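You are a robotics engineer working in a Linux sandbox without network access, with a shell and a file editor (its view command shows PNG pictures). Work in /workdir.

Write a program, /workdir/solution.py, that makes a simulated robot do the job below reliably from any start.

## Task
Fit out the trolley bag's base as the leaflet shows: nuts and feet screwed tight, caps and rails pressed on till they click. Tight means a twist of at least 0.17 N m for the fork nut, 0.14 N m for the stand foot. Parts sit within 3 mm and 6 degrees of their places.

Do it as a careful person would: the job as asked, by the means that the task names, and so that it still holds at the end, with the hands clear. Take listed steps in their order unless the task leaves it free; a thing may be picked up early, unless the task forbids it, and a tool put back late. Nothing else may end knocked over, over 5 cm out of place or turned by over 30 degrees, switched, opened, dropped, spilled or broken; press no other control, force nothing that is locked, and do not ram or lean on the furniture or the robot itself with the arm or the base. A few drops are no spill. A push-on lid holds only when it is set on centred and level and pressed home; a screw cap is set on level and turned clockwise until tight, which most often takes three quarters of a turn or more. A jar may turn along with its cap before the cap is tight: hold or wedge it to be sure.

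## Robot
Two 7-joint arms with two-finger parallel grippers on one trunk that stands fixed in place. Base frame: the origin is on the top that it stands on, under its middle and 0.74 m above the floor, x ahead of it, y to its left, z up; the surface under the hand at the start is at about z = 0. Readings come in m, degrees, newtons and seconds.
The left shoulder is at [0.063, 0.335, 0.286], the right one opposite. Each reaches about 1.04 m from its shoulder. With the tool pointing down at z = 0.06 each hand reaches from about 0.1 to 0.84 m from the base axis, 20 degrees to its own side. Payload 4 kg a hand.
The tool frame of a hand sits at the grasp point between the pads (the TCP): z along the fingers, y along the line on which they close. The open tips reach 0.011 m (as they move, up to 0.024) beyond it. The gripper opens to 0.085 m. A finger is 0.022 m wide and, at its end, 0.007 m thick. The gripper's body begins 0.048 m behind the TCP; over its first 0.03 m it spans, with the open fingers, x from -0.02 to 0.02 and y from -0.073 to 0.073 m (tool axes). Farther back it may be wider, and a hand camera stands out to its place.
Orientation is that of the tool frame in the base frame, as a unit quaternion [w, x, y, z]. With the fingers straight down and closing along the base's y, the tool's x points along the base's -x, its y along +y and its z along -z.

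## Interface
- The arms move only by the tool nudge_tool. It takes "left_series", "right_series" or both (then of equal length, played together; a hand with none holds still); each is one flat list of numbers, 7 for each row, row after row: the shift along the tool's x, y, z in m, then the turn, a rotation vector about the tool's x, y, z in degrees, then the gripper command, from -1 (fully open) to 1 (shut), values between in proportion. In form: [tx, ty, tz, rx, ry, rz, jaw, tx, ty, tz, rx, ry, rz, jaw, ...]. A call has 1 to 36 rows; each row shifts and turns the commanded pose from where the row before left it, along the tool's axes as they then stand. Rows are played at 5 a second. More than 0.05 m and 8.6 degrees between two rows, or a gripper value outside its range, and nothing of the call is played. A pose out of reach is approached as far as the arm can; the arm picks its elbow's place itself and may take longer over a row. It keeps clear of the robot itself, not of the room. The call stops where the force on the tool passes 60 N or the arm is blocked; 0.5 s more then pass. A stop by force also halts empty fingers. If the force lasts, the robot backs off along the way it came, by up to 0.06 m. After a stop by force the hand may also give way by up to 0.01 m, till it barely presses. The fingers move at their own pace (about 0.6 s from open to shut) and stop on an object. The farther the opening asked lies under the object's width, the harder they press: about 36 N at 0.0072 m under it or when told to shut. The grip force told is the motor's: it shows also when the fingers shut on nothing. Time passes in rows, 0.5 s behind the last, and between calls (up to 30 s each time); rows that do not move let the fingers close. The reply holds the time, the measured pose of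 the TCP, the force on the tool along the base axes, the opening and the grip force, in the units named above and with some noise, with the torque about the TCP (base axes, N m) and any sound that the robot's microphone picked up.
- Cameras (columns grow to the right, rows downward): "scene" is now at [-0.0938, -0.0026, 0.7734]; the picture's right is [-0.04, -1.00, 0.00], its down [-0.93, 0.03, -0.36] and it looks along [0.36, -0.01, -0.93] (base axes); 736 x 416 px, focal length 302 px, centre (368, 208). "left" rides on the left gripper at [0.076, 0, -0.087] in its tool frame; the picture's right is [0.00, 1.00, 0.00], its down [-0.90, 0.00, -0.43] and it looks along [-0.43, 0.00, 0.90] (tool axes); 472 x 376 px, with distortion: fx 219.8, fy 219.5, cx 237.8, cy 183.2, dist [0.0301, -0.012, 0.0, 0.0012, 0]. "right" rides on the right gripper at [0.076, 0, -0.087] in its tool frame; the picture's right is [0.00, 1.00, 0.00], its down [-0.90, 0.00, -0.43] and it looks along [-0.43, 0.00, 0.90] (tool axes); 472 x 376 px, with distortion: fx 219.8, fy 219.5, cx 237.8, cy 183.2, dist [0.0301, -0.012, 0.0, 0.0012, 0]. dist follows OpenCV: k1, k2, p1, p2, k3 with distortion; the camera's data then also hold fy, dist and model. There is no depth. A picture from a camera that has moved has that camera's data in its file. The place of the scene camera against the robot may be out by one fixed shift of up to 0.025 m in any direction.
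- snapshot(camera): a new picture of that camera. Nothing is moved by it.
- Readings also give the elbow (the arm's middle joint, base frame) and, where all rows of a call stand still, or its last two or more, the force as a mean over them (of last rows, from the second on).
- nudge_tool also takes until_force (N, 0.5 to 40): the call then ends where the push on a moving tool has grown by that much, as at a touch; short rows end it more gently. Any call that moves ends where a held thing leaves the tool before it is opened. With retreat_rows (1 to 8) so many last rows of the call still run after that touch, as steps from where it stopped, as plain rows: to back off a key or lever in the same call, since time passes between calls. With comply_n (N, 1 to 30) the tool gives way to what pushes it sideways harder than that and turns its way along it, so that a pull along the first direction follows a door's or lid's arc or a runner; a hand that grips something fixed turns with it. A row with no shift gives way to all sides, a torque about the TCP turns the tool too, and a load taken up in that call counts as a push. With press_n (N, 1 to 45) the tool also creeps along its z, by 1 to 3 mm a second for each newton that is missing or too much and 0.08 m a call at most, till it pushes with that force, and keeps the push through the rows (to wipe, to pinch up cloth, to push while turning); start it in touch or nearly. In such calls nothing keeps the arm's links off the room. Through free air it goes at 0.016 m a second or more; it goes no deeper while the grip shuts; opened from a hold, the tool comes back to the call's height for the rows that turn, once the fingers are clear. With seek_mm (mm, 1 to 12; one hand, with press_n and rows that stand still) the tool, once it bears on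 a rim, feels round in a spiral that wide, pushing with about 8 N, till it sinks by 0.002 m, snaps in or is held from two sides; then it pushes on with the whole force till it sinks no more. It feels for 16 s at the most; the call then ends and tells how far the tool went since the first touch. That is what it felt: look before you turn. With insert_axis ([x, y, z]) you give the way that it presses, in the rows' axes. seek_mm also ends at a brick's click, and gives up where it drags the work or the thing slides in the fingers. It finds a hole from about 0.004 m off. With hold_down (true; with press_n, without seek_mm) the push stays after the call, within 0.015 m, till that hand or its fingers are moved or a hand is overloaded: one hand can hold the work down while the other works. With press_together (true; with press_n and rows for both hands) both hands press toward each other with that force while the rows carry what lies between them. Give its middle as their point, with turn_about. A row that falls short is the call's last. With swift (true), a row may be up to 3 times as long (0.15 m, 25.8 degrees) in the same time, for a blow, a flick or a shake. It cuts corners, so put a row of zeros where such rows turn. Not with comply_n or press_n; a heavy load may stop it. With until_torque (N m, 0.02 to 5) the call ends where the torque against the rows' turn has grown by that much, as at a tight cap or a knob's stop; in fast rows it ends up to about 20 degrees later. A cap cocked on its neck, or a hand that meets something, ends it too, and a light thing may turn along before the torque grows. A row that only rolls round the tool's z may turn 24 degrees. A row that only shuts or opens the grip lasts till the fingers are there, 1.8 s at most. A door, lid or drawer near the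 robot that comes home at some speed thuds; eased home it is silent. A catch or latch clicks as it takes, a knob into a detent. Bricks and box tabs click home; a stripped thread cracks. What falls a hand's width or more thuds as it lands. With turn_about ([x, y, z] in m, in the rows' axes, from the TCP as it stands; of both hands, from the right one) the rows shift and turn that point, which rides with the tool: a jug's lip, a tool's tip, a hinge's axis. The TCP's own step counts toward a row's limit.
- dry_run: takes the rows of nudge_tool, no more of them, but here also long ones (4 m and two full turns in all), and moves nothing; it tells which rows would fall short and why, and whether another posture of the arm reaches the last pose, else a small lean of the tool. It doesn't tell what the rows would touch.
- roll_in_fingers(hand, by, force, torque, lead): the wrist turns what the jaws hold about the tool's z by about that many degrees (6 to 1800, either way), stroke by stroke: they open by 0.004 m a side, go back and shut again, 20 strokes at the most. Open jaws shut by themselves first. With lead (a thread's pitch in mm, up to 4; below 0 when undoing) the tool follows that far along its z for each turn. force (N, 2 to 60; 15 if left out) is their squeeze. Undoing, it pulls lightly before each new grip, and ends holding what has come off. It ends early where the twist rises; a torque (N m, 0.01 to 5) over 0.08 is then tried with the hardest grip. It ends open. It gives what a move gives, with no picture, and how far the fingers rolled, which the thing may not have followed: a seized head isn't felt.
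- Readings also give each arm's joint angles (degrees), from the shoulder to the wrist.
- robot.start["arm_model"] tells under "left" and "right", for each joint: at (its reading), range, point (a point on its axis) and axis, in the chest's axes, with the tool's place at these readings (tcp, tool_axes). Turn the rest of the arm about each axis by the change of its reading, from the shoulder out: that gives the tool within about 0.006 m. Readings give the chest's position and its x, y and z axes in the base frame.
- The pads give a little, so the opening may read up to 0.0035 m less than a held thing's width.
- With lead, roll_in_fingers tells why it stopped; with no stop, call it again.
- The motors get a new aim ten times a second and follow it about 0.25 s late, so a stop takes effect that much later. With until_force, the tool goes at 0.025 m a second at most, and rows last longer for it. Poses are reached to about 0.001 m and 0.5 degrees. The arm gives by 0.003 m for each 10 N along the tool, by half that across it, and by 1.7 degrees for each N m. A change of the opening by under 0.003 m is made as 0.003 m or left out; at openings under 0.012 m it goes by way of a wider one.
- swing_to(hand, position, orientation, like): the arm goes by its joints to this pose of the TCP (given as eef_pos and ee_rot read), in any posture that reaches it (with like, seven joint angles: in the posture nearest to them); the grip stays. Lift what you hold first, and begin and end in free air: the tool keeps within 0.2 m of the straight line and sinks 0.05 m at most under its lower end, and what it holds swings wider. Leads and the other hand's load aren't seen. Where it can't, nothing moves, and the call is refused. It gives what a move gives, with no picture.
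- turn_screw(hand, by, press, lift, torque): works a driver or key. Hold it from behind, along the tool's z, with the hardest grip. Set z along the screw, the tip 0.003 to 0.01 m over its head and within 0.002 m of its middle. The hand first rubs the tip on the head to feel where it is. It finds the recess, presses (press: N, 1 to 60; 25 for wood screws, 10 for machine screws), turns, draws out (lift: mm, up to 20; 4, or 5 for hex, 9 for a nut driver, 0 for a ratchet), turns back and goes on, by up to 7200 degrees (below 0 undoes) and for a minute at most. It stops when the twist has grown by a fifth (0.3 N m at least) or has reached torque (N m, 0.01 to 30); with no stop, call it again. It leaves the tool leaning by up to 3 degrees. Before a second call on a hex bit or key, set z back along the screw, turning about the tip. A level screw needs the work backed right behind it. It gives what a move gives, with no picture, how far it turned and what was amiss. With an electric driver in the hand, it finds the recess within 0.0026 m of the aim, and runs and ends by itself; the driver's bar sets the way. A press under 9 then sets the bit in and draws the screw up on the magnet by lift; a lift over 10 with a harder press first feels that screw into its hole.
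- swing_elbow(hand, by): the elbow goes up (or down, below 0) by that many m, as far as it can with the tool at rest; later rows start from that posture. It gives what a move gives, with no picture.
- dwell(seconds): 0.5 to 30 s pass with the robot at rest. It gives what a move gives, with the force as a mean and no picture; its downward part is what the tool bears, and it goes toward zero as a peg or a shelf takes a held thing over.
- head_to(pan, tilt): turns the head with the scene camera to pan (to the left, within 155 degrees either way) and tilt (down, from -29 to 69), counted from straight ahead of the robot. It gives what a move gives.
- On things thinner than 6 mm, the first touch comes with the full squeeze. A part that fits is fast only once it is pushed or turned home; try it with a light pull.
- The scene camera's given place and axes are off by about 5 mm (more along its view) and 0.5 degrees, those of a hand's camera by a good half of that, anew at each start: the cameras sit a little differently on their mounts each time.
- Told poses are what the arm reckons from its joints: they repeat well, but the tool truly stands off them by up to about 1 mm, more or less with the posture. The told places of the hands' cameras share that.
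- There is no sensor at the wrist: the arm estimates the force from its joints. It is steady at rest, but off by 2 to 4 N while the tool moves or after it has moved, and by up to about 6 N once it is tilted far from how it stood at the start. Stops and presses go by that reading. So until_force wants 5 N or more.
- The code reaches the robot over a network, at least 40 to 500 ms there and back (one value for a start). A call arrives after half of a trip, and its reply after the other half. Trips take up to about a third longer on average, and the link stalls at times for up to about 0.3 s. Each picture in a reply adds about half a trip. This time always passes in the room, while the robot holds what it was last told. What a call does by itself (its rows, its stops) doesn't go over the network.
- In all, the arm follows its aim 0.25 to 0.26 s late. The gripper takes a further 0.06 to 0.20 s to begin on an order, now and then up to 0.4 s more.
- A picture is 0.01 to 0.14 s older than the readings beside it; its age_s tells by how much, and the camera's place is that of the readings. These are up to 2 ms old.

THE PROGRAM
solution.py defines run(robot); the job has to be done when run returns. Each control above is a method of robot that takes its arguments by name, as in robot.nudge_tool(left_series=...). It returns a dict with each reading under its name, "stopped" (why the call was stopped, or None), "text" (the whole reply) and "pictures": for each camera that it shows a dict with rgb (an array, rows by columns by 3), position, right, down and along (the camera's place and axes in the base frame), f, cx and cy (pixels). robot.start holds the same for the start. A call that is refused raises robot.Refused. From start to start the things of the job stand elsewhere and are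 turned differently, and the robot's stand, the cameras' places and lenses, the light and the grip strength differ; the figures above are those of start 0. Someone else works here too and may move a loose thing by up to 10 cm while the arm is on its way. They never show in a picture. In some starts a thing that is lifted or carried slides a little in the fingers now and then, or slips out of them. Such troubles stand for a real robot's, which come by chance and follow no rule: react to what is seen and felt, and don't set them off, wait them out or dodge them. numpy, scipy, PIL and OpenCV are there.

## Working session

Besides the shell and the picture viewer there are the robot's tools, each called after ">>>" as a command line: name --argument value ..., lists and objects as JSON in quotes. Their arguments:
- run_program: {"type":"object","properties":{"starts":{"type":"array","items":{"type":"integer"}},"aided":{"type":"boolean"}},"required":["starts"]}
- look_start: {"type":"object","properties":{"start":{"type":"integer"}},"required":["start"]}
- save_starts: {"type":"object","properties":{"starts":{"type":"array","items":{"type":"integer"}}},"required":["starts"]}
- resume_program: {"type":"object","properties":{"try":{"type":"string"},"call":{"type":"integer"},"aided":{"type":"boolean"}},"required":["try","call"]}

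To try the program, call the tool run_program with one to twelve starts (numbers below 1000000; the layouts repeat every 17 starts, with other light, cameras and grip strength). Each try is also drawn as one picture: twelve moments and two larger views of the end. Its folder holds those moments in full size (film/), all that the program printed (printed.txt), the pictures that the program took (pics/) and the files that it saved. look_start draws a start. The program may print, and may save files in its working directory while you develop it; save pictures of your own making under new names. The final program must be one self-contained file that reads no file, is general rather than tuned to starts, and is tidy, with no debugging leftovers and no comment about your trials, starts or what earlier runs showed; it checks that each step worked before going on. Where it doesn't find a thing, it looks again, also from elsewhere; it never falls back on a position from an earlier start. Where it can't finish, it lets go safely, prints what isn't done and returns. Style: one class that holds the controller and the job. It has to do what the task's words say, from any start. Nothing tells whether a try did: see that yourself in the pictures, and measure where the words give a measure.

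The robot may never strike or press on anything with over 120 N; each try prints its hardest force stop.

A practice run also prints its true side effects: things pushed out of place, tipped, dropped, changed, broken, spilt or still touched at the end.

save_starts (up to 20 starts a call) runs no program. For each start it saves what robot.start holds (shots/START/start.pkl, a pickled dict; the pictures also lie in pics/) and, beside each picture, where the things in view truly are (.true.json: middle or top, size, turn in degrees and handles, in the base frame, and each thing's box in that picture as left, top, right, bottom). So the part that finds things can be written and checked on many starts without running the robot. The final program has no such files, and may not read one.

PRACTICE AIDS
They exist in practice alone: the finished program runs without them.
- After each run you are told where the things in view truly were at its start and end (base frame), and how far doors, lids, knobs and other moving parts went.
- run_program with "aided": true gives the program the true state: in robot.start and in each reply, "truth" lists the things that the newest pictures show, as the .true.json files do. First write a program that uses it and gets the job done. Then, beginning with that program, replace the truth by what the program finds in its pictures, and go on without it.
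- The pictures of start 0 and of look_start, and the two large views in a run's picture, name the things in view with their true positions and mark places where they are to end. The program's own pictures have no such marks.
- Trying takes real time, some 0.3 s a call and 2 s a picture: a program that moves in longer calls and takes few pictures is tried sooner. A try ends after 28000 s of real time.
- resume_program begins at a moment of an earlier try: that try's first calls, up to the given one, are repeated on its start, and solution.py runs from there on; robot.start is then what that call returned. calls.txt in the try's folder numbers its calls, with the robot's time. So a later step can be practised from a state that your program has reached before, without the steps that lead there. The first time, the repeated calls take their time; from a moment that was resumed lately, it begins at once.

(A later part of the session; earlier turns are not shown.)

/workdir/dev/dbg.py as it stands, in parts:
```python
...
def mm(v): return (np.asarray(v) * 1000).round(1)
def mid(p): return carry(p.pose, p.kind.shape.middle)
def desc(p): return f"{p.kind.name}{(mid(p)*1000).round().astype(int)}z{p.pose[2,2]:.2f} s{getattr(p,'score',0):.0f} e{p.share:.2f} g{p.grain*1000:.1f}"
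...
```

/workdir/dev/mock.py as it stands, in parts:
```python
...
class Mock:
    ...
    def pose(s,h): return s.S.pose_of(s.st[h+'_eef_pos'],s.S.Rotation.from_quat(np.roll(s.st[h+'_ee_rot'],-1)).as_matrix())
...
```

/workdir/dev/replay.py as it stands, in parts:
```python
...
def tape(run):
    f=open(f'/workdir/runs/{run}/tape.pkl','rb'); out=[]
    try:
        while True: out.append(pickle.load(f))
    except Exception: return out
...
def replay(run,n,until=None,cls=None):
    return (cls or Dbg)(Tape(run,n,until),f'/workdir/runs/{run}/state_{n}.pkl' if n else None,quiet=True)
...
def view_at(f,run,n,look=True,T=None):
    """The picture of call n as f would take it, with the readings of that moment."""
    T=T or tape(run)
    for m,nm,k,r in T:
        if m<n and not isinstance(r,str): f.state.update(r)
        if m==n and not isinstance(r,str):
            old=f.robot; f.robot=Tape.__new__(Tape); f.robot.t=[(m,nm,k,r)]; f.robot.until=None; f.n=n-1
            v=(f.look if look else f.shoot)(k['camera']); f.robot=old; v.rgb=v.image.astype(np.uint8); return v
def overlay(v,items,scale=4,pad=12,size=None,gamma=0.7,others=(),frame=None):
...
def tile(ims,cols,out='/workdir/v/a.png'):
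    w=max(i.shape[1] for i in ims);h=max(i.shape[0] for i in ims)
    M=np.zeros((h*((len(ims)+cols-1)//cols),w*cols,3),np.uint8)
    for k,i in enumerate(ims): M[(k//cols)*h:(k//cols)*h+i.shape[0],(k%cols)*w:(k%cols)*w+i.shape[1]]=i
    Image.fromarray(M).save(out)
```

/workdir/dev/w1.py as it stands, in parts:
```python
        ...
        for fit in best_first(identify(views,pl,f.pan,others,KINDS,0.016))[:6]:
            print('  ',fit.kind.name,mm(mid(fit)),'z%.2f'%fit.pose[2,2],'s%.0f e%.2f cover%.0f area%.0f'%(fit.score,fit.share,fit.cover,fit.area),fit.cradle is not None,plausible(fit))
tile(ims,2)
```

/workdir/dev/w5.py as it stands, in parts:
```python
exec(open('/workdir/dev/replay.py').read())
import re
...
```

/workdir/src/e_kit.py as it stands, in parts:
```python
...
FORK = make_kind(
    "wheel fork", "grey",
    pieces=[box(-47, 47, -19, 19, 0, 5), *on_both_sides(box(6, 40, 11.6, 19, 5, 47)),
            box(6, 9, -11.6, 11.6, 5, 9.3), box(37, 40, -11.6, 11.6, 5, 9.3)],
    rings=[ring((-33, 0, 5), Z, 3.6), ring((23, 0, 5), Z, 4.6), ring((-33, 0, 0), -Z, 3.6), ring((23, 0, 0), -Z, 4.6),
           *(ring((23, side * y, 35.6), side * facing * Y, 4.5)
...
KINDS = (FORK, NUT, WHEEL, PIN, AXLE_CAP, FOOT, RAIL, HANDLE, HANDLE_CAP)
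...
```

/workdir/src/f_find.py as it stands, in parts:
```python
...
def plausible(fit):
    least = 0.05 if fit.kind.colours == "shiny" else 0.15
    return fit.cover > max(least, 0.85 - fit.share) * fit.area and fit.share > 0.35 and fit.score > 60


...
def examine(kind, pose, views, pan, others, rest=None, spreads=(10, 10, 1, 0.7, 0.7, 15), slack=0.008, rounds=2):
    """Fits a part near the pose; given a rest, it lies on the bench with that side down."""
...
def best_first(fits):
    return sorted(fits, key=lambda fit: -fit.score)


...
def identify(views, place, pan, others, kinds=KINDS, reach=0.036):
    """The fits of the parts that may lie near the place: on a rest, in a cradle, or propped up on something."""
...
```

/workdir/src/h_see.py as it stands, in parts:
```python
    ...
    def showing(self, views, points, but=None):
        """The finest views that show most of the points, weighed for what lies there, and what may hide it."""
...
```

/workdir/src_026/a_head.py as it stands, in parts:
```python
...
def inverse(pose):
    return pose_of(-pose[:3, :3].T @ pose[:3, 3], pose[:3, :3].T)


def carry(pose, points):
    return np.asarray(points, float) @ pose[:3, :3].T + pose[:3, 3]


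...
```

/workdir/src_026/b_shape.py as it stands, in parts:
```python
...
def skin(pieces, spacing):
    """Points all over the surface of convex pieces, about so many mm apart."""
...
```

```bash
cd /workdir && export OMP_NUM_THREADS=1 OPENBLAS_NUM_THREADS=1 && cat > dev/w6.py <<'EOF'
exec(open('/workdir/dev/replay.py').read())
run='029_start135'; T=tape(run); ims=[]
f=replay(run,47); P=[p for p in f.parts if p.kind is FORK][0]; print(desc(P), P.pose.round(3), carry(inverse(f.pan),carry(P.pose,FORK.skin.mean(0)))*1000)
f.parts.remove(P)
V={n:view_at(f,run,n,T=T) for n in (52,55,59,89)}
for ns in ((52,),(55,),(52,55),(59,),(89,)):
    pl=mid(P); views,others=f.showing([V[n] for n in ns],pl+0.01*np.array([0*X,X,-X,Y,-Y]))
    print(ns,len(views))
    if not views: continue
    fits=best_first(identify(views,pl,f.pan,others,KINDS,0.016))[:4]
    old=examine(FORK,P.pose,views,f.pan,others,P.rest,slack=.005); free=examine(FORK,P.pose,views,f.pan,others,None,slack=.005)
    for fit in fits+[old,free]:
        print('  ',fit.kind.name,mm(mid(fit)),'z%.2f'%fit.pose[2,2],'s%.0f e%.2f cover%.0f area%.0f'%(fit.score,fit.share,fit.cover,fit.area),plausible(fit))
    if len(ns)==1: ims+= [overlay(views[0],[(FORK.shape,free.pose)],size=380,pad=25), overlay(views[0],[(fits[0].kind.shape,fits[0].pose)],size=380,pad=25,frame=[(FORK.shape,free.pose)])]
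tile(ims,4)
EOF
python3 dev/w6.py
```

```text
wheel fork[453 344  32]z1.00 s4062 e0.66 g1.5 [[-0.07  1.   -0.    0.45]
 [-1.   -0.07 -0.    0.34]
 [-0.    0.    1.    0.01]
 [ 0.    0.    0.    1.  ]] [212.62 262.13 -13.42]
52 t0 snapshot {'camera': 'left'}
55 t0 snapshot {'camera': 'left'}
59 t0 snapshot {'camera': 'left'}
89 t0 snapshot {'camera': 'left'}
(52,) 1
   wheel fork [463.1 341.6  13.3] z-0.40 s1944 e0.42 cover2417 area2690 True
   stand foot [446.6 357.6  26.2] z0.03 s1847 e0.55 cover1825 area1862 True
   stand foot [446.1 359.3  20.3] z-0.06 s1668 e0.60 cover1733 area1887 True
   wheel fork [462.6 339.1  24.7] z-0.31 s1605 e0.31 cover2144 area2652 False
   wheel fork [451.7 343.6  32.7] z1.00 s3629 e0.69 cover2564 area2732 True
   wheel fork [451.6 343.6  32.9] z1.00 s3606 e0.69 cover2542 area2757 True
(55,) 0
(52, 55) 1
   wheel fork [463.1 341.6  13.3] z-0.40 s1944 e0.42 cover2417 area2690 True
   stand foot [446.6 357.6  26.2] z0.03 s1847 e0.55 cover1825 area1862 True
   stand foot [446.1 359.3  20.3] z-0.06 s1668 e0.60 cover1733 area1887 True
   wheel fork [462.6 339.1  24.7] z-0.31 s1605 e0.31 cover2144 area2652 False
   wheel fork [451.7 343.6  32.7] z1.00 s3629 e0.69 cover2564 area2732 True
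   wheel fork [451.6 343.6  32.9] z1.00 s3606 e0.69 cover2542 area2757 True
(59,) 1
   stand foot [453.6 329.8  23.6] z-0.05 s2046 e0.37 cover2441 area2530 True
   stand foot [456.  332.2  23.8] z-0.08 s1801 e0.34 cover2243 area2331 False
   stand foot [448.6 346.3  24.2] z-0.05 s1710 e0.26 cover2428 area2529 False
   wheel fork [452.5 340.9  21.4] z-0.76 s1687 e0.24 cover2828 area3097 False
   wheel fork [452.  343.3  32.1] z1.00 s5354 e0.69 cover3865 area4059 True
   wheel fork [452.  343.3  32.2] z1.00 s5356 e0.69 cover3865 area4058 True
(89,) 1
   wheel fork [451.3 342.9  32.7] z1.00 s6444 e0.80 cover4207 area4501 True
   wheel fork [450.8 342.2  11.5] z-0.79 s2716 e0.44 cover3248 area3668 True
   wheel fork [452.4 342.8  20.6] z-0.70 s2327 e0.33 cover3078 area3578 False
   wheel fork [446.3 343.1  18.5] z0.53 s2270 e0.43 cover2740 area3338 True
   wheel fork [451.3 342.9  32.7] z1.00 s6445 e0.80 cover4207 area4501 True
   wheel fork [451.4 342.9  32.8] z1.00 s6444 e0.80 cover4205 area4511 True
```

View /workdir/v/a.png

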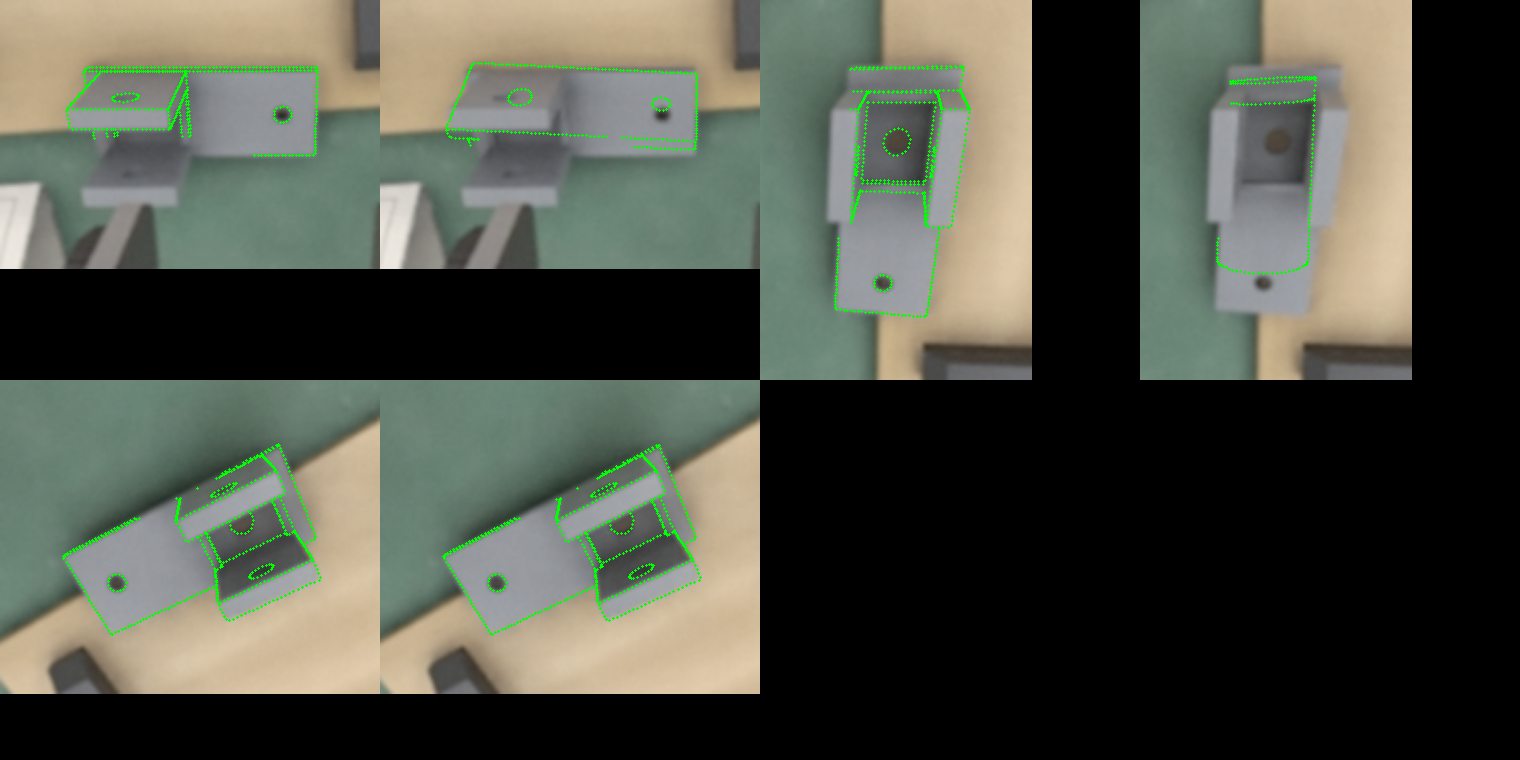

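```bash
cd /workdir && wc -l src/*.py && cat src/f_find.py
```

```text
   117 src/a_head.py
   110 src/b_shape.py
   148 src/c_vision.py
    79 src/d_arm.py
   155 src/e_kit.py
   376 src/f_find.py
   305 src/g_job.py
   332 src/h_see.py
   178 src/i_plan.py
   379 src/j_fit.py
     3 src/z_run.py
  2182 total
# ---------------------------------------------------------------- telling parts from the bench

SURFACES = np.array([(81, 109, 95), (180, 151, 112), (203, 66, 83)], np.float32)  # mat, wood, pan
COARSE = 4  # pixels to a cell of the coarse masks
WALL = 0.5  # how much a shiny wall counts


def ramp(value, low, high):
    return np.clip((value - low) / (high - low), 0, 1)


def widened(mask, pixels):
    return cv2.dilate(mask.astype(np.uint8), cv2.getStructuringElement(cv2.MORPH_ELLIPSE, (2 * pixels + 1,) * 2)) > 0


def redness(view):
    red, green, blue = view.image.transpose(2, 0, 1)
    return ((red > 1.8 * green) & (blue > 0.85 * green)).astype(np.float32)


def spot_pan(view):
    """The pose of the red patch that has the pan's size, or None."""
    _, labels, stats, _ = cv2.connectedComponentsWithStats(redness(view).astype(np.uint8))
    for label in np.flatnonzero(stats[1:, cv2.CC_STAT_AREA] > 1000) + 1:
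        points = on_level(view, np.argwhere(labels == label)[:, ::-1], PAN_TOP)[:, :2]
        centre, sides, angle = cv2.minAreaRect(points.astype(np.float32))
        if np.abs(np.sort(sides) - (PAN.high - PAN.low)[:2]).sum() < 0.05:
            return shift(*centre, PAN_TOP) @ turn(Z, (angle + 90 * (sides[0] > sides[1]) + 90) % 180 - 90)
    return None


def has_moved(pan, view):
    """Whether the view shows the pan's red beside where the pan is thought to be."""
    pixels = np.argwhere((redness(view) * (view.blind == 0))[::COARSE, ::COARSE])[:, ::-1] * COARSE
    if not len(pixels):
        return False
    gaps = np.min([clearance(PAN, carry(inverse(pan), on_level(view, pixels, height)))
                   for height in np.linspace(BOARD_TOP, PAN_TOP, 8)], axis=0)
    return ((gaps > 0.005) & (gaps < 0.11)).sum() * (COARSE * pixel_size(view, pan[:3, 3])) ** 2 > 500 * MM ** 2


def levelled(pan):
    return shift(*pan[:2, 3], PAN_TOP) @ turn(Z, heading(pan[:3, 0]))


def draw(canvas, shape, pixels, chosen=None):
    """Fills the shape's pieces, given the pixels of all its corners; or only what the chosen corners span."""
    ends = np.cumsum([len(piece) for piece in shape.pieces[:-1]], dtype=int)
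    for index in np.split(np.arange(len(pixels)), ends) if chosen is None else [chosen]:
        cv2.fillConvexPoly(canvas, cv2.convexHull((pixels[index] * 16).round().astype(np.int32)), 1, cv2.LINE_8, 4)
    return canvas


def silhouette(view, shape, pose):
    canvas, corners = np.zeros(view.image.shape[:2], np.uint8), carry(pose, shape.corners)
    if ((corners - view.pose[:3, 3]) @ view.pose[:3, 2]).max() > 0.02:
        draw(canvas, shape, project(view, corners))
    return canvas > 0


def imprint(size, kind, pixels, heights):
    """How plainly the part shows in each pixel: a shiny part's walls mirror the bench, so only its top is sure to."""
    canvas = draw(np.zeros(size, np.float32), kind.shape, pixels)
    if kind.colours != "shiny":
        return canvas
    return draw(canvas * WALL, kind.shape, pixels, heights > heights.max() - 0.3 * np.ptp(heights))


def read_colours(view, pan, room):
    """Marks where the view is blocked, and how much each pixel differs from the bare bench."""
    height, width = view.image.shape[:2]
    grid = np.mgrid[:height // COARSE, :width // COARSE][::-1].reshape(2, -1).T * COARSE + (COARSE - 1) / 2
    eye, rays = view.pose[:3, 3], unit(rays_through(view, grid))

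    def hit(shape, pose=pan):
        return first_hit(shape, carry(inverse(pose), eye), rays @ pose[:3, :3])

    def picture(mask):
        return cv2.resize(mask.reshape(height // COARSE, -1).astype(np.float32), (width, height)) > 0.3

    ground = carry(inverse(room), on_level(view, grid, 0))[:, :2]
    blocked = ((ground < WORK_AREA.min(0)[:2]) | (ground > WORK_AREA.max(0)[:2])).any(1)
    for solid in ((BACKDROP, room), *view.solids):
        blocked |= np.isfinite(hit(*solid))
    for start, end, radius in view.links:
        balls = np.linspace(start, end, 2 + int(np.linalg.norm(end - start) / 0.025)) - eye
        blocked |= ((balls ** 2).sum(1) - np.maximum(rays @ balls.T, 0) ** 2 < (radius - 0.007) ** 2).any(1)
    view.blind = widened(picture(blocked), 3).astype(np.uint8)
    on_pan, on_holders = hit(PAN), hit(HOLDERS)
    view.busy = (widened(picture((on_holders < on_pan) | np.isfinite(hit(LETTERING))), 2)
                 | widened(silhouette(view, STUDS, pan), 3))
    surface = np.where(on_pan < on_holders, 2, np.isfinite(np.minimum(hit(BOARD), on_pan)).astype(int))
    smooth = cv2.GaussianBlur(view.image, (0, 0), 0.7)
    shown = ~blocked if (~blocked).sum() > 50 else np.ones(len(grid), bool)
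    smooth /= np.median(sample(smooth, grid[shown]) / SURFACES[surface[shown]], axis=0).clip(0.2).astype(np.float32)
    near = [widened(picture(surface == k), 5) for k in range(3)]
    difference = np.full((height, width), 9, np.float32)
    palette = [(SURFACES[0], near[0], 0.4), (SURFACES[1], near[1], 0.5)]
    palette += [(SURFACES[2] + sheen, near[2], 0.25) for sheen in (-20, 0, 25)]
    palette += [(SURFACES[2] + share * (SURFACES[k] - SURFACES[2]), near[2] & near[k], 0.4)
                for k in (0, 1) for share in (0.25, 0.5, 0.75)]
    for colour, where, shade in palette:
        light = np.clip(smooth[where] @ colour / (colour @ colour), shade, 1.4)[:, None]
        off = np.linalg.norm(smooth[where] / light - colour, axis=1) / np.linalg.norm(colour)
        difference[where] = np.minimum(difference[where], off)
    view.matter, view.tone = ramp(difference, 0.045, 0.105).astype(np.float32), smooth
    view.likeness = {kind.colours: likeness(view, kind.colours) for kind in KINDS}


def likeness(view, colours):
    """For each pixel, from -1 to 1, whether it may show a part of these colours."""
    red, green, blue = view.tone.transpose(2, 0, 1)
    yellow = ramp(1 - blue / (green + 8), 0.4, 0.55) * ramp(green / (red + 8), 0.5, 0.65)
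    bright = (red + green + blue) / 3
    fitting = {"yellow": yellow,
               "shiny": (1 - yellow) * ramp(bright, 25, 75),
               "grey": (1 - yellow) * ramp(bright, 5, 45) * ramp(bright, 220, 160),
               "dark": (1 - yellow) * ramp(bright, 150, 80)}[colours]
    bare = 0.35 if colours == "shiny" else 1
    return (view.matter * (1.5 * fitting - 0.5) - bare * (1 - view.matter)).astype(np.float32)


def weigh(view, others):
    """Prepares the view's evidence for parts beyond those that are known."""
    taken = np.zeros(view.blind.shape, bool)
    for shape, pose in others:
        taken |= silhouette(view, shape, pose)
    view.trust = (np.where(view.busy, 0.3, 1) * (view.blind == 0) * ~widened(taken, 2)).astype(np.float32)
    view.evidence = {colours: like * view.trust for colours, like in view.likeness.items()}


def ground_under(pan, points, inset=0.0):
    """The height of the pan, the board or the mat under each point."""
    local = carry(inverse(pan), points)
    inside = [np.minimum(local - shape.low, shape.high - local)[:, :2].min(1) > inset for shape in (PAN, BOARD)]
    return np.select(inside, (PAN_TOP, BOARD_TOP), 0)


def settled(kind, rest, pose, pan):
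    """The pose let down on the bench on that rest.

    It tips over the board's edge where its middle lies beyond that, or nearly so if it was tipped before.
    """
    middle, down = carry(pose, kind.skin.mean(0)), pose[:3, :3] @ rest
    pose = pose_of(middle) @ aligning(down, -Z) @ pose_of(-middle) @ pose
    x, y = carry(inverse(pan), middle)[:2]
    edges = [(x - BOARD.high[0], Y), (BOARD.low[0] - x, -Y), (y - BOARD.high[1], -X), (BOARD.low[1] - y, X)]
    hinge, best = pan[:3, :3] @ max(edges, key=lambda edge: edge[0])[1], None
    points = carry(pose, kind.skin)
    inset = 3 * MM * (ground_under(pan, points, 3 * MM).max() == 0)
    across = np.ptp(ground_under(pan, points[points[:, 2] < points[:, 2].min() + 1.5 * MM], inset)) > 0
    middle = middle + np.cross(hinge, Z) * 0.25 * kind.shape.radius * (across and angle_between(down, -Z) > 3)
    for angle in range(0, 56 if across else 1, 2):
        tipped = pose_of(middle) @ turn(hinge, angle) @ pose_of(-middle) @ pose
        points = carry(tipped, kind.skin)
        lift = (ground_under(pan, points, inset) - points[:, 2]).max()
        if best and lift > best[0] + 0.2 * MM:
            break
        if not best or lift < best[0] - 0.02 * MM:
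            best = lift, moved(tipped, Z * lift)
    return best[1]


def straddles(pan, points, margin=0.0):
    """Whether the points lie over an edge of the board or the pan, or that near to one."""
    return np.ptp(ground_under(pan, np.vstack([points + margin * way for way in (X, -X, Y, -Y)]))) > 0


def stances(kind, rest):
    """The part on this rest at all headings, its middle over the origin."""
    base = aligning(rest, -Z)
    base[:3, 3] = -carry(base, kind.shape.middle)
    base[2, 3] -= carry(base, kind.shape.corners)[:, 2].min()
    poses = [turn(Z, yaw) @ base for yaw in range(0, 360, 15)]
    half = any(apart(poses[0] @ twin, poses[12])[1] < 5 for twin in kind.twins)
    return poses[:1] if kind.round and abs(rest[2]) == 1 else poses[:12] if half else poses


def screen(views, place, kinds, reach):
    """Slides each stance's shadow over the views' evidence near the place; yields the best scores and poses."""
    cell = 2 * MM
    half, moves = 60, round(reach / cell)
    steps = np.arange(-half - moves, half + moves + 1) * cell
    plane = place + np.stack(np.meshgrid(steps, steps, 0), -1).reshape(-1, 3)
    flattened = []
    for view in views:
        pixels = project(view, plane).reshape(len(steps), -1, 2)
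        inside = in_frame(view, pixels, 0)
        flattened.append({colours: sample(evidence, pixels) * inside for colours, evidence in view.evidence.items()})
    for kind in kinds:
        distinct = 40 if kind.shape.radius < 0.02 else 130
        for rest in kind.rests:
            tried = []
            for stance in stances(kind, rest):
                corners, total = carry(stance, kind.shape.corners), 0
                for view, flat in zip(views, flattened):
                    eye = view.pose[:3, 3] - place
                    shadow = (eye + (corners - eye) * (eye[2] / np.maximum(eye[2] - corners[:, 2:], 0.01)))[:, :2]
                    shadow = np.clip(shadow / cell + half, 0, 2 * half)
                    (left, top), (right, bottom) = shadow.min(0).astype(int), shadow.max(0).astype(int) + 1
                    template = imprint((bottom - top, right - left), kind, shadow - (left, top), corners[:, 2])
                    total += cv2.matchTemplate(flat[kind.colours][top:bottom + 2 * moves, left:right + 2 * moves],
                                               template, cv2.TM_CCORR)
                _, score, _, (x, y) = cv2.minMaxLoc(total)
                tried.append((score, moved(stance, place + np.array([x - moves, y - moves, 0]) * cell)))
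            while tried:
                score, pose = max(tried, key=lambda entry: entry[0])
                yield score, kind, rest, pose
                tried = [entry for entry in tried if apart(entry[1], pose)[1] > distinct]


def pixel_size(view, point):
    return np.linalg.norm(point - view.pose[:3, 3]) / view.focal[0]


def scored(fit, kind, views):
    """Adds how well the fitted part explains the views."""
    fit.kind, fit.area, fit.cover, corners = kind, 1e-9, 0, carry(fit.pose, kind.shape.corners)
    for view in views:
        plain = imprint(view.trust.shape, kind, project(view, corners), corners[:, 2])
        evidence = view.evidence[kind.colours]
        fit.area += (plain * view.trust).sum()
        fit.cover += (evidence * np.where(evidence > 0, plain > 0, plain))[plain > 0].sum()
    fit.score = fit.cover * (0.7 + 0.5 * fit.share) + 12 * (fit.agreed - 0.4 * fit.length)
    return fit


def plausible(fit):
    least = 0.05 if fit.kind.colours == "shiny" else 0.15
    return fit.cover > max(least, 0.85 - fit.share) * fit.area and fit.share > 0.35 and fit.score > 60


def stands_out(fit, view):
    """Whether the fitted part's colours differ from those around it, as a patch of glare's don't."""
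    inside = silhouette(view, fit.kind.shape, fit.pose)
    core = ~widened(~inside, 1) & (view.trust > 0)
    around = widened(inside, 5) & ~widened(inside, 2) & (view.trust > 0)
    if min(core.sum(), around.sum()) < 5:
        return True
    return np.abs(np.log((view.tone[core] + 10) / np.median(view.tone[around] + 10, axis=0))).max(1).mean() > 0.16


def examine(kind, pose, views, pan, others, rest=None, spreads=(10, 10, 1, 0.7, 0.7, 15), slack=0.008, rounds=2):
    """Fits a part near the pose; given a rest, it lies on the bench with that side down."""
    middle = carry(pose, kind.shape.middle)
    reach = np.clip(slack / min(pixel_size(view, middle) for view in views), 3, 14)
    for _ in range(rounds):
        if rest is not None:
            pose = settled(kind, rest, pose, pan)
        fit = refine(kind.shape, pose, views, (reach, max(2, reach / 2)), (pose, stiffness(spreads)), others)
        pose, reach = fit.pose, max(2, reach / 3)
    fit.rest, fit.cradle = rest, None
    return scored(fit, kind, views)


def examine_cradle(kind, cradle, views, pan, others):
    """Fits a part that lies in this cradle, which gives it its height and its heading."""
    fit = examine(kind, pan @ cradle, views, pan, others, spreads=(3, 3, 0.01, 0.01, 0.01, 0.05), slack=0.005)
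    fit.cradle = cradle
    return fit


def middle_of(part):
    return carry(part.pose, part.kind.shape.middle)


def turned_over(kind, pose, angle):
    """The pose with the part turned about its x, keeping about the same room."""
    middle = kind.skin.mean(0)
    return pose @ pose_of(middle) @ turn(X, angle) @ pose_of(-middle)


def same_lie(a, b):
    """Whether two fits show the same kind of part lying in the same way."""
    return (a.kind is b.kind and np.linalg.norm(middle_of(a) - middle_of(b)) < 3 * MM
            and np.einsum("ij,kij->k", a.pose[:3, :3], (b.pose @ b.kind.twins)[:, :3, :3]).max() > 2.9)


def best_first(fits):
    return sorted(fits, key=lambda fit: -fit.score)


def resting_fits(views, place, pan, others, kinds, reach):
    """The fits of parts that may lie near the place on one of their rests."""
    ranked, rough = sorted(screen(views, place, kinds, reach), key=lambda entry: -entry[0]), []
    for score, kind, rest, pose in ranked[:30]:
        if score > 0.55 * ranked[0][0] > 0:
            tips = (0, 5) if kind.shape.radius > 0.03 and straddles(pan, carry(pose, kind.skin)) else (0,)
            rough += [examine(kind, pose @ turn(np.cross(rest, X + Y + Z), tip), views, pan, others, rest,
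                              slack=kind.shape.radius / 6 + 0.002, rounds=1) for tip in tips]
    rough = best_first(rough)
    distinct = [fit for rank, fit in enumerate(rough) if not any(same_lie(fit, better) for better in rough[:rank])]
    fits = [examine(fit.kind, fit.pose, views, pan, others, fit.rest, slack=0.003) for fit in distinct[:8]]
    for fit in best_first(fits)[:2]:
        if fit.kind in LOOKALIKES:
            pose = turned_over(fit.kind, fit.pose, 180)
            rest = max(fit.kind.rests, key=lambda rest: -pose[2, :3] @ rest)
            fits.append(examine(fit.kind, pose, views, pan, others, rest, slack=0.003))
    for fit in fits:
        fit.score -= 0.04 * abs(fit.score) * (fit.rest @ fit.kind.rests[0] < 0.99)
    return fits


def identify(views, place, pan, others, kinds=KINDS, reach=0.036):
    """The fits of the parts that may lie near the place: on a rest, in a cradle, or propped up on something."""
    place = np.r_[place[:2], ground_under(pan, [place])]
    fits = resting_fits(views, place, pan, others, kinds, reach)
    for kind, pose in CRADLES:
        if kind in kinds and np.linalg.norm(carry(pan @ pose, kind.shape.middle)[:2] - place[:2]) < reach + 0.01:
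            fits.append(examine_cradle(kind, pose, views, pan, others))
            fits[-1].score *= 1.5
    props = [(HOLDERS, pan), (STUDS, pan), *others]
    for fit in best_first(fits)[:3]:
        points = carry(fit.pose, fit.kind.skin)
        propped = (straddles(pan, points, 0.004)
                   or any(gap_to(*prop, points, 0.004) < 0.004 for prop in props if prop[0] is not PAN)
                   or any(along_segment(a, b, points).min() < radius + 0.004 for a, b, radius in views[0].links))
        if propped and fit.share < 0.65 and fit.cradle is None:
            free = examine(fit.kind, fit.pose, views, pan, others, spreads=(5, 5, 4, 15, 15, 15), rounds=3)
            free.score -= 0.1 * abs(free.score) + 80
            points = carry(free.pose, free.kind.skin)
            if any(gap_to(*prop, points, 0.003) < 0.003 for prop in props + [(TABLE, pan), (BOARD, pan)]):
                fits.append(free)
    for fit in fits:
        if fit.cradle is None and gap_to(HOLDERS, pan, carry(fit.pose, fit.kind.skin), MM) < -2 * MM:
            fit.score -= 0.4 * abs(fit.score)
    return fits


def visible(view, points, others):
    """Which of the points the view shows."""
    pixels = project(view, points)
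    seen = in_frame(view, pixels) & (sample(view.blind, pixels) == 0)
    for shape, pose in others:
        eye = carry(inverse(pose), view.pose[:3, 3])
        seen &= first_hit(shape, eye, carry(inverse(pose), points) - eye) > 0.995
    return seen


def blobs(view, pan):
    """The places where the view shows matter that no known part explains, the largest first."""
    mask = (view.matter * view.trust > 0.5).astype(np.uint8)
    mask = cv2.morphologyEx(mask, cv2.MORPH_OPEN, np.ones((3, 3), np.uint8))
    depth = cv2.distanceTransform(mask, cv2.DIST_L2, 3)
    count, labels = cv2.connectedComponents(mask)
    inland = ~widened(np.pad(view.blind[1:-1, 1:-1], 1, constant_values=1), 7)
    found = []
    for label in np.flatnonzero(np.bincount(labels[inland], minlength=count)[1:] >= 12) + 1:
        pixels = np.argwhere(labels == label)[:, ::-1]
        depths = depth[labels == label]
        core = pixels[depths.argmax()]
        level = ground_under(pan, on_level(view, core, PAN_TOP + 0.008))[0]
        if level < PAN_TOP:
            level = min(BOARD_TOP, ground_under(pan, on_level(view, core, BOARD_TOP + 0.01))[0])
        points = on_level(view, pixels, level + 0.012)
        size = pixel_size(view, points[depths.argmax()])
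        near = points[np.linalg.norm(points - points[depths.argmax()], axis=1) < 0.045]
        if depths.max() * size > 3 * MM and len(near) * size ** 2 > 90 * MM ** 2:
            found.append((len(near) * size ** 2, near.mean(0)))
    return [place for _, place in sorted(found, key=lambda entry: -entry[0])]


def righting(kind, rest, away):
    """How far the part may be tipped off this rest, onto its edge in that direction, and still surely fall back.

    Also how high its middle must rise for it to tumble off the rest in any way but by rolling.
    """
    corners = kind.shape.corners - kind.skin.mean(0)
    height, rolls = (corners @ rest).max(), kind.round and abs(rest[2]) < 0.9
    footprint = corners[corners @ rest > height - 0.6 * MM]
    axes = [Z] if rolls else [axis for axis in (X, Y, Z) if abs(axis @ rest) < 0.9]
    ways = [away] + [side * axis for axis in axes for side in (1, -1)]
    widths = (footprint @ unit(np.cross(np.cross(rest, ways), rest)).T).max(0)
    return max(0, math.degrees(math.atan2(widths[0], height)) - 7), math.hypot(widths[1:].min(), height)
```

```bash
cd /workdir && cat src/h_see.py
```

```text
    # ------------------------------------------------------------ taking pictures

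    def shoot(self, camera):
        """Takes a picture, and notes with it what of the robot may be in the way."""
        picture = self.call("snapshot", camera=camera)["pictures"][camera]
        position = picture["position"] + self.offsets.get(camera, 0 * Z)
        view = make_view({**picture, "position": position}, self.mounts[camera])
        view.tool = self.tool(camera) if camera in HANDS else None
        view.solids = self.posts + [(hand_model(round(self.width(hand) / MM)).shape, self.tool(hand)) for hand in HANDS]
        if self.held:
            view.solids.append((self.held.kind.shape, self.tool(self.held.hand) @ self.held.in_hand))
        view.links = MAST + [link for hand in HANDS
                             for link in self.links(hand, self.joints(hand))[:4 if hand == camera else 5]]
        return view

    def look(self, camera):
        view = self.shoot(camera)
        read_colours(view, self.pan, self.room)
        return view

    def in_sight(self, hand, joints, target):
        """Whether the robot itself leaves the hand's camera a free line to the target."""
        line = np.linspace((forward(self.arms[hand], joints)[0] @ CAMERA)[:3, 3], target, 20)
        return all(along_segment(a, b, line).min() > radius - 0.005
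                   for a, b, radius in MAST + self.resting[other_hand(hand)] + self.links(hand, joints)[:3])

    def look_at(self, hands, target, distance, options):
        """Looks at the target from the easiest of the options, (cost, yaw, pitch); returns the view, or None."""
        best, sight_line = None, CAMERA[:3, :3] @ unit((0, -0.33, 1))
        for (cost, yaw, pitch), hand in itertools.product(sorted(options), hands):
            cost += 3 * (other_hand(hand) not in self.parked)
            tool = pose_of(target) @ pointing_down(yaw, pitch) @ pose_of(-distance * sight_line - CAMERA[:3, 3])
            if (best and cost > best[0]) or not self.hand_has_room(tool, OPEN, self.obstacles(), 0.03):
                continue
            reach = self.posture(hand, tool, OPEN, self.joints(hand))
            cost += reach.cost + reach.cramped if reach else np.inf
            if (cost < (best[0] if best else np.inf) and self.in_sight(hand, reach.joints, target)
                    and self.posture(hand, self.raised(hand, tool), OPEN, reach.joints, 60)):
                best = cost, hand, tool, reach.joints
        if not best:
            return None
        _, hand, tool, joints = best
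        if self.jaws[hand] < OPEN:
            self.lift(hand)
            self.grip(hand, OPEN)
        try:
            self.travel(hand, tool, joints)
        except Stuck:
            return None
        return self.look(hand)

    def overlook(self, hand, pose, like):
        """Looks at where the hand is to go, from higher up and, if there is room, from the side."""
        vantages = [self.raised(hand, pose @ shift(y=sideways)) for sideways in (0.05, -0.05)]
        vantages.sort(key=lambda vantage: apart(vantage, self.tool(hand))[0])
        roomy = [vantage for vantage in vantages
                 if (reach := self.posture(hand, vantage, OPEN, like, 70)) and reach.cramped < 2]
        self.travel(hand, roomy[0] if roomy else self.raised(hand, pose), like)
        return self.look(hand)

    def descend(self, hand, pose):
        """Moves over the pose and down to it."""
        above = self.raised(hand, pose)
        if apart(above, pose)[0] > 0.02:
            self.slide(hand, above)
        self.slide(hand, pose, 0.018)
        if not self.is_at(hand, pose, 0.01):
            raise Stuck(f"the {hand} hand doesn't get down to its work")

    # ------------------------------------------------------------ finding the pan

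    def find_pan(self):
        """Finds the pan roughly with the scene camera, with the arms out of the way and turning the head if need be."""
        for hand in HANDS:
            self.park(hand)
        pan, tilt = self.state["head pan, tilt"]
        for turned in (0, 20, -20):
            if turned:
                self.call("head_to", pan=pan + turned, tilt=tilt)
            view = self.shoot("scene")
            pose, view.matter = spot_pan(view), redness(view)
            if pose is not None:
                belief = pose, stiffness((10, 10, 0.2, 0.05, 0.05, 3))
                return levelled(refine(PAN, pose, [view], (6, 3, 2), belief).pose)
        raise Stuck("the pan is not in sight")

    def lose_pan(self):
        """Breaks off the step and finds the pan anew. If it has moved, so have the parts on its board."""
        pan = self.find_pan()
        distance, angle = apart(pan, self.pan)
        if distance > 0.005 or angle > 2:
            self.pan, self.parts = pan, []
            self.unseen[:] = 1
        raise Stuck("the pan isn't where it was")

    def calibrate(self, hand):
        """Finds the pan and how the hand's camera sits, from views all round; returns the pan's pose and the views."""
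        side, facing = SIDES[hand], heading(self.pan[:3, 3] - self.arms[hand].shoulder)
        close = [self.look_at([hand], self.pan[:3, 3], 0.24, [
            (abs(more) / 15 + abs(steeper) / 10, facing + side * yaw + more, pitch + steeper)
            for more in range(-45, 46, 15) for steeper in (0, -10, 10)])
            for yaw, pitch in ((-60, 0), (-150, 15), (-240, -10))]
        wide = [self.look_at([hand], carry(self.pan, (x, side * y, -0.027)), 0.33, [
            (abs(pitch - 10) / 15, yaw, pitch) for yaw in range(0, 360, 30) for pitch in (-20, -5, 10, 25)])
            for x, y in ((0.1, 0.32), (-0.15, 0.2))]
        close, views = [view for view in close if view], [view for view in close + wide if view]
        if len(close) < 2:
            raise Stuck(f"the {hand} hand gets no view of the pan")
        belief, camera = (self.pan, stiffness((30, 30, 0.2, 0.05, 0.05, 5))), stiffness((2.5, 2.5, 5, 0.3, 0.3, 0.3))
        for view in views:
            view.matter = redness(view)
        fit = refine(PAN, self.pan, close, (30, 20, 12, 6), belief, camera=camera)
        for view in views:
            view.pose = view.told @ fit.mount
        fit = refine(PAN, fit.pose, views, (8, 4, 3, 2), belief, camera=camera)
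        for view in views:
            view.matter = 1 - view.matter
        fit = refine(FITTED_PAN, fit.pose, views, (3, 2, 2), belief, camera=camera)
        if fit.share < 0.4:
            raise Stuck(f"the {hand} hand's camera doesn't make out the pan")
        self.mounts[hand] = fit.mount
        return fit.pose, views

    def survey(self):
        """Finds the pan and the parts that lie in plain view."""
        self.pan = self.room = self.find_pan()
        scene, pans, views = self.look("scene"), [], []
        for hand in HANDS:
            pan, seen = self.calibrate(hand)
            self.pan, pans, views = levelled(pan), pans + [pan], views + seen
        self.pan = self.room = levelled(np.mean(pans, axis=0))
        fixed, camera = (self.pan, stiffness([0.01] * 6)), stiffness((15, 15, 15, 0.5, 0.5, 0.5))
        scene.matter = redness(scene)
        refine(PAN, self.pan, [scene], (16, 8, 4, 2), fixed, camera=camera)
        scene.matter = None
        bench = make_shape(PAN.pieces + BOARD.pieces, spacing=5)
        self.mounts["scene"] = refine(bench, self.pan, [scene], (4, 2, 2), fixed, camera=camera).mount
        for view in (*views, scene):
            read_colours(view, self.pan, self.room)
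        self.study([*views, scene])

    def sight_pan(self, slot, views):
        """The pan's pose as these views of a slot show it."""
        near = tuple(other for other in self.slots
                     if other.done and other is not slot and apart(other.pose, slot.pose)[0] < 0.1)
        others = [(part.kind.shape, part.pose) for part in self.parts] + [
            (other.kind.shape, self.pan @ other.pose) for other in self.slots if other.filled and other not in near]
        red = [Bag(**{**vars(view), "matter": redness(view)}) for view in views]
        belief = self.pan, stiffness((3, 3, 0.6, 0.1, 0.1, 1))
        fits = [refine(assembly(near), self.pan, red, reaches, belief, others)
                for reaches in ((3, 2, 2), (12, 6, 3, 2))]
        fit = max(fits, key=lambda fit: fit.share - apart(fit.pose, self.pan)[0] / 0.1)
        self.log("  pan share", fit.share, fit.length)  #D
        if fit.share < 0.35:
            self.lose_pan()
        self.pan = levelled(fit.pose)
        if slot.kind in (WHEEL, PIN, AXLE_CAP):
            belief = fit.pose, stiffness((0.5, 0.5, 0.3, 0.05, 0.05, 0.2))
            plain = [Bag(**{**vars(view), "matter": None}) for view in views]
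            fit = refine(assembly(tuple(slot.hosts), False), fit.pose, plain, (3, 2), belief, others)
        return fit.pose

    def standoff(self, slot, pan, views):
        """How far the views show the slot's part to stand out of its seat; None if it isn't there."""
        seat, way = pan @ slot.pose, pan[:3, :3] @ slot.way
        others = [(other.kind.shape, pan @ other.pose) for other in self.slots if other.filled and other is not slot]
        hold, plain = stiffness((0.6, 0.6, 0.6, 1, 1, 1)), [Bag(**{**vars(view), "matter": None}) for view in views]
        fits = [refine(slot.kind.shape, start, plain, (2, 2), (start, hold), others)
                for start in (moved(seat, -way * out) for out in np.arange(0, 15, 2) * MM)]
        self.log("  standoff", np.array([fit.share for fit in fits]), fits[0].length)  #D
        best = max(fits, key=lambda fit: fit.share + 0.15 * (fit is fits[0]))
        return (seat[:3, 3] - best.pose[:3, 3]) @ way if best.share > 0.3 else None

    def fit_held(self, view, guess, slides=(0, 3, -3, 6), tips=(0, 4, -4, 9, -9), grounded=False):
        """How the part lies between the fingers, sought from the guess after slides (mm) and tips (degrees).

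        One picture doesn't tell its depth: a part on the ground is sought sideways, and a carried one downwards.
        """
        kind, best = self.held.kind, None
        riding = [Bag(**{**vars(view), "pose": inverse(view.tool) @ view.pose, "blind": None, "matter": None})]
        fingers = [(hand_model(round(self.width(self.held.hand) / MM)).shape, np.eye(4))]
        axes = aligning(Z, unit(-view.tool[2, :3] * (1, 0, 1) + 1e-6 * Z)) @ turn(Y, 90 * grounded)
        hold, pivot = stiffness((0.08, 0.1, 0.5, 0.1, 0.4, 0.1), axes), carry(guess, kind.shape.middle) * Z
        for slid, tipped in itertools.product(slides, tips):
            start = pose_of(pivot + axes[:3, 2] * slid * MM) @ turn(Y, tipped) @ pose_of(-pivot) @ guess
            fit = refine(kind.shape, start, riding, (3, 2, 2), (start, hold), fingers, swell=0.5)
            distance, angle = apart(fit.pose, guess)
            fit.merit = fit.share - min(0.2, 0.018 * (distance / MM + angle))
            best = max(best or fit, fit, key=lambda fit: fit.merit)
            if best.merit > 0.75:
                break
        return best

    def sight_held(self, view, grounded=False, flips=()):
        """Finds anew how the part lies between the fingers; returns whether it is made out at all.

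        If it doesn't show plainly where it was, it may have slid far, or be another way up.
        """
        held = self.held
        fits = [self.fit_held(view, held.in_hand, grounded=grounded)]
        if fits[0].share < 0.45 and not grounded:
            fits.append(self.fit_held(view, held.in_hand, range(0, 25, 4), range(-35, 36, 7)))
        if fits[0].share < 0.72:
            fits += [self.fit_held(view, turned_over(held.kind, held.in_hand, angle)) for angle in flips]
        self.log("  held share", np.array([(fit.share, fit.merit) for fit in fits]).ravel(), fits[0].length)  #D
        best = max(fits, key=lambda fit: fit.merit)
        if best.share > (0.4 if best is fits[0] else 0.55):
            held.in_hand = best.pose
        return best.share > 0.27

    # ------------------------------------------------------------ finding the parts

    def lacking(self, kind):
        """How many parts of the kind are neither known to lie somewhere nor mounted."""
        return (kind.count - sum(part.kind is kind for part in self.parts)
                - sum(slot.kind is kind and slot.filled for slot in self.slots))

    def showing(self, views, points, but=None):
        """The finest views that show most of the points, weighed for what lies there, and what may hide it."""
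        middle, things = points.mean(0), self.things(but)
        others = [(PAN, self.pan)] + [(shape, pose) for shape, pose in things
                                      if np.linalg.norm(carry(pose, shape.middle) - middle) < 0.15]
        views = sorted((view for view in views if visible(view, points, others).mean() > 0.55),
                       key=lambda view: pixel_size(view, middle))[:3]
        views = [view for view in views if pixel_size(view, middle) < 2.2 * pixel_size(views[0], middle)]
        for view in views:
            weigh(view, things)
        return views, others

    def recognise(self, views, place, reach, kinds=KINDS, laid=0 * Z):
        """Adds and returns the part that lies near the place, if any; its z may be known to be `laid` one way."""
        views, others = self.showing(views, place + 0.01 * np.array([0 * X, X, -X, Y, -Y]))
        kinds = [kind for kind in kinds if any(slot.kind is kind and not slot.filled for slot in self.slots)]
        fits = identify(views, place, self.pan, others, kinds, reach) if views and kinds else []
        part = max(fits, default=None, key=lambda fit: fit.score * (1 if self.lacking(fit.kind) > 0 else 0.85)
                   * (0.7 if fit.kind in LOOKALIKES and fit.pose[:3, 2] @ laid < -0.6 else 1))
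        if part and plausible(part) and any(stands_out(part, view) for view in views):
            part.grain, part.visited, part.laid = pixel_size(views[0], place), False, laid
            self.parts.append(part)
            return part
        return None

    def recheck(self, part, views, closely):
        """Sees whether the part still lies as known, and learns more of it from views of a finer grain."""
        middle = middle_of(part)
        shown, others = self.showing(views, carry(part.pose, part.kind.skin[::3]), part)
        if not shown:
            return
        grain = pixel_size(shown[0], middle)
        if part.cradle is None:
            fit = examine(part.kind, part.pose, shown, self.pan, others, part.rest, slack=0.005)
        else:
            fit = examine_cradle(part.kind, part.cradle, shown, self.pan, others)
        if not closely or grain > 0.7 * part.grain:
            if plausible(fit) and fit.share > min(0.55, part.share - 0.15) and grain < 1.2 * part.grain:
                vars(part).update(vars(fit))
                return
            if grain >= 1.2 * part.grain and fit.cover > 0:
                return
        self.parts.remove(part)
        found = self.recognise(views, middle, 0.016, laid=part.laid)
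        poorer = found and found.share < min(0.55, part.share - 0.1) and found.score < 1.15 * fit.score
        if poorer and part.grain < np.inf:
            self.parts[-1] = part

    def study(self, views, closely=False):
        """Brings what is known of the loose parts up to date."""
        if has_moved(self.pan, views[-1]):
            self.lose_pan()
        for part in list(self.parts):
            self.recheck(part, views, closely)
        for kind, pose in CRADLES:
            place = carry(self.pan @ pose, kind.shape.middle)
            if self.lacking(kind) > 0 and all(np.linalg.norm(middle_of(part) - place) > 0.02 for part in self.parts):
                self.recognise(views, place, 0.004, [kind])
        tried = []
        for view in views:
            while True:
                weigh(view, self.things())
                places = [place for place in blobs(view, self.pan)
                          if all(np.linalg.norm(place - old) > 0.015 for old in tried)]
                if not places:
                    break
                tried.append(places[0])
                self.recognise(views, places[0], 0.036)
        cells = self.cells()
        for view in views:
            seen = visible(view, cells, [(PAN, self.pan)] + self.things())
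            grains = np.linalg.norm(cells - view.pose[:3, 3], axis=1) / view.focal[0]
            missed = ramp(grains, 0.8 * MM, 4.5 * MM).clip(0.05)
            self.unseen *= np.where(seen, missed, 1).reshape(self.unseen.shape)

    def cells(self):
        cells = carry(self.room, CELLS.reshape(-1, 3))
        return np.c_[cells[:, :2], ground_under(self.pan, cells) + 0.01]

    def suspect(self, place):
        """Notes that a part may now lie anywhere, most likely near the place."""
        distance = np.linalg.norm((self.cells() - place)[:, :2], axis=1).reshape(self.unseen.shape)
        self.unseen += 0.2 + 3 / (1 + (distance / 0.1) ** 2)

    def forget(self, kind):
        """Forgets the parts of the kind, and all doubtful ones, so that they are sought anew."""
        for part in [part for part in self.parts if part.kind is kind or part.share < 0.6]:
            self.parts.remove(part)
            self.suspect(part.pose[:3, 3])

    def search(self, kind, least):
        """Looks at doubtful parts and unseen places, at least so often, till all the parts of the kind are known."""
        remote = np.linalg.norm(np.maximum(np.abs(CELLS - (-0.03, 0, 0)) - (0.24, 0.46, 0), 0), axis=2)
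        likely = np.clip(1 - remote / 0.2, 0.1, 1)
        for turn_number in range(14):
            if self.lacking(kind) <= 0 and turn_number >= least:
                return
            if turn_number % 5 == 0:
                self.study([self.look("scene")])
                continue
            cells = self.cells()
            chances = cv2.GaussianBlur(self.unseen * likely, (0, 0), 2).ravel()
            leads = [(chances.max(), cells[chances.argmax()], None)]
            leads += [(2 if self.lacking(part.kind) < 0 else 0.1 * (part.grain > MM), middle_of(part), part)
                      for part in self.parts if not part.visited]
            _, place, part = max(leads, key=lambda lead: lead[0])
            if part:
                part.visited = True
            else:
                self.unseen *= np.where(np.linalg.norm(cells - place, axis=1) < 0.06, 0.4, 1).reshape(self.unseen.shape)
            view = self.look_at(HANDS, place, 0.2 if part else 0.26, [
                (abs(pitch) / 12, yaw, pitch) for yaw in range(0, 360, 30) for pitch in (-35, -15, 0, 20)])
            if view:
                self.study([view], closely=True)
```

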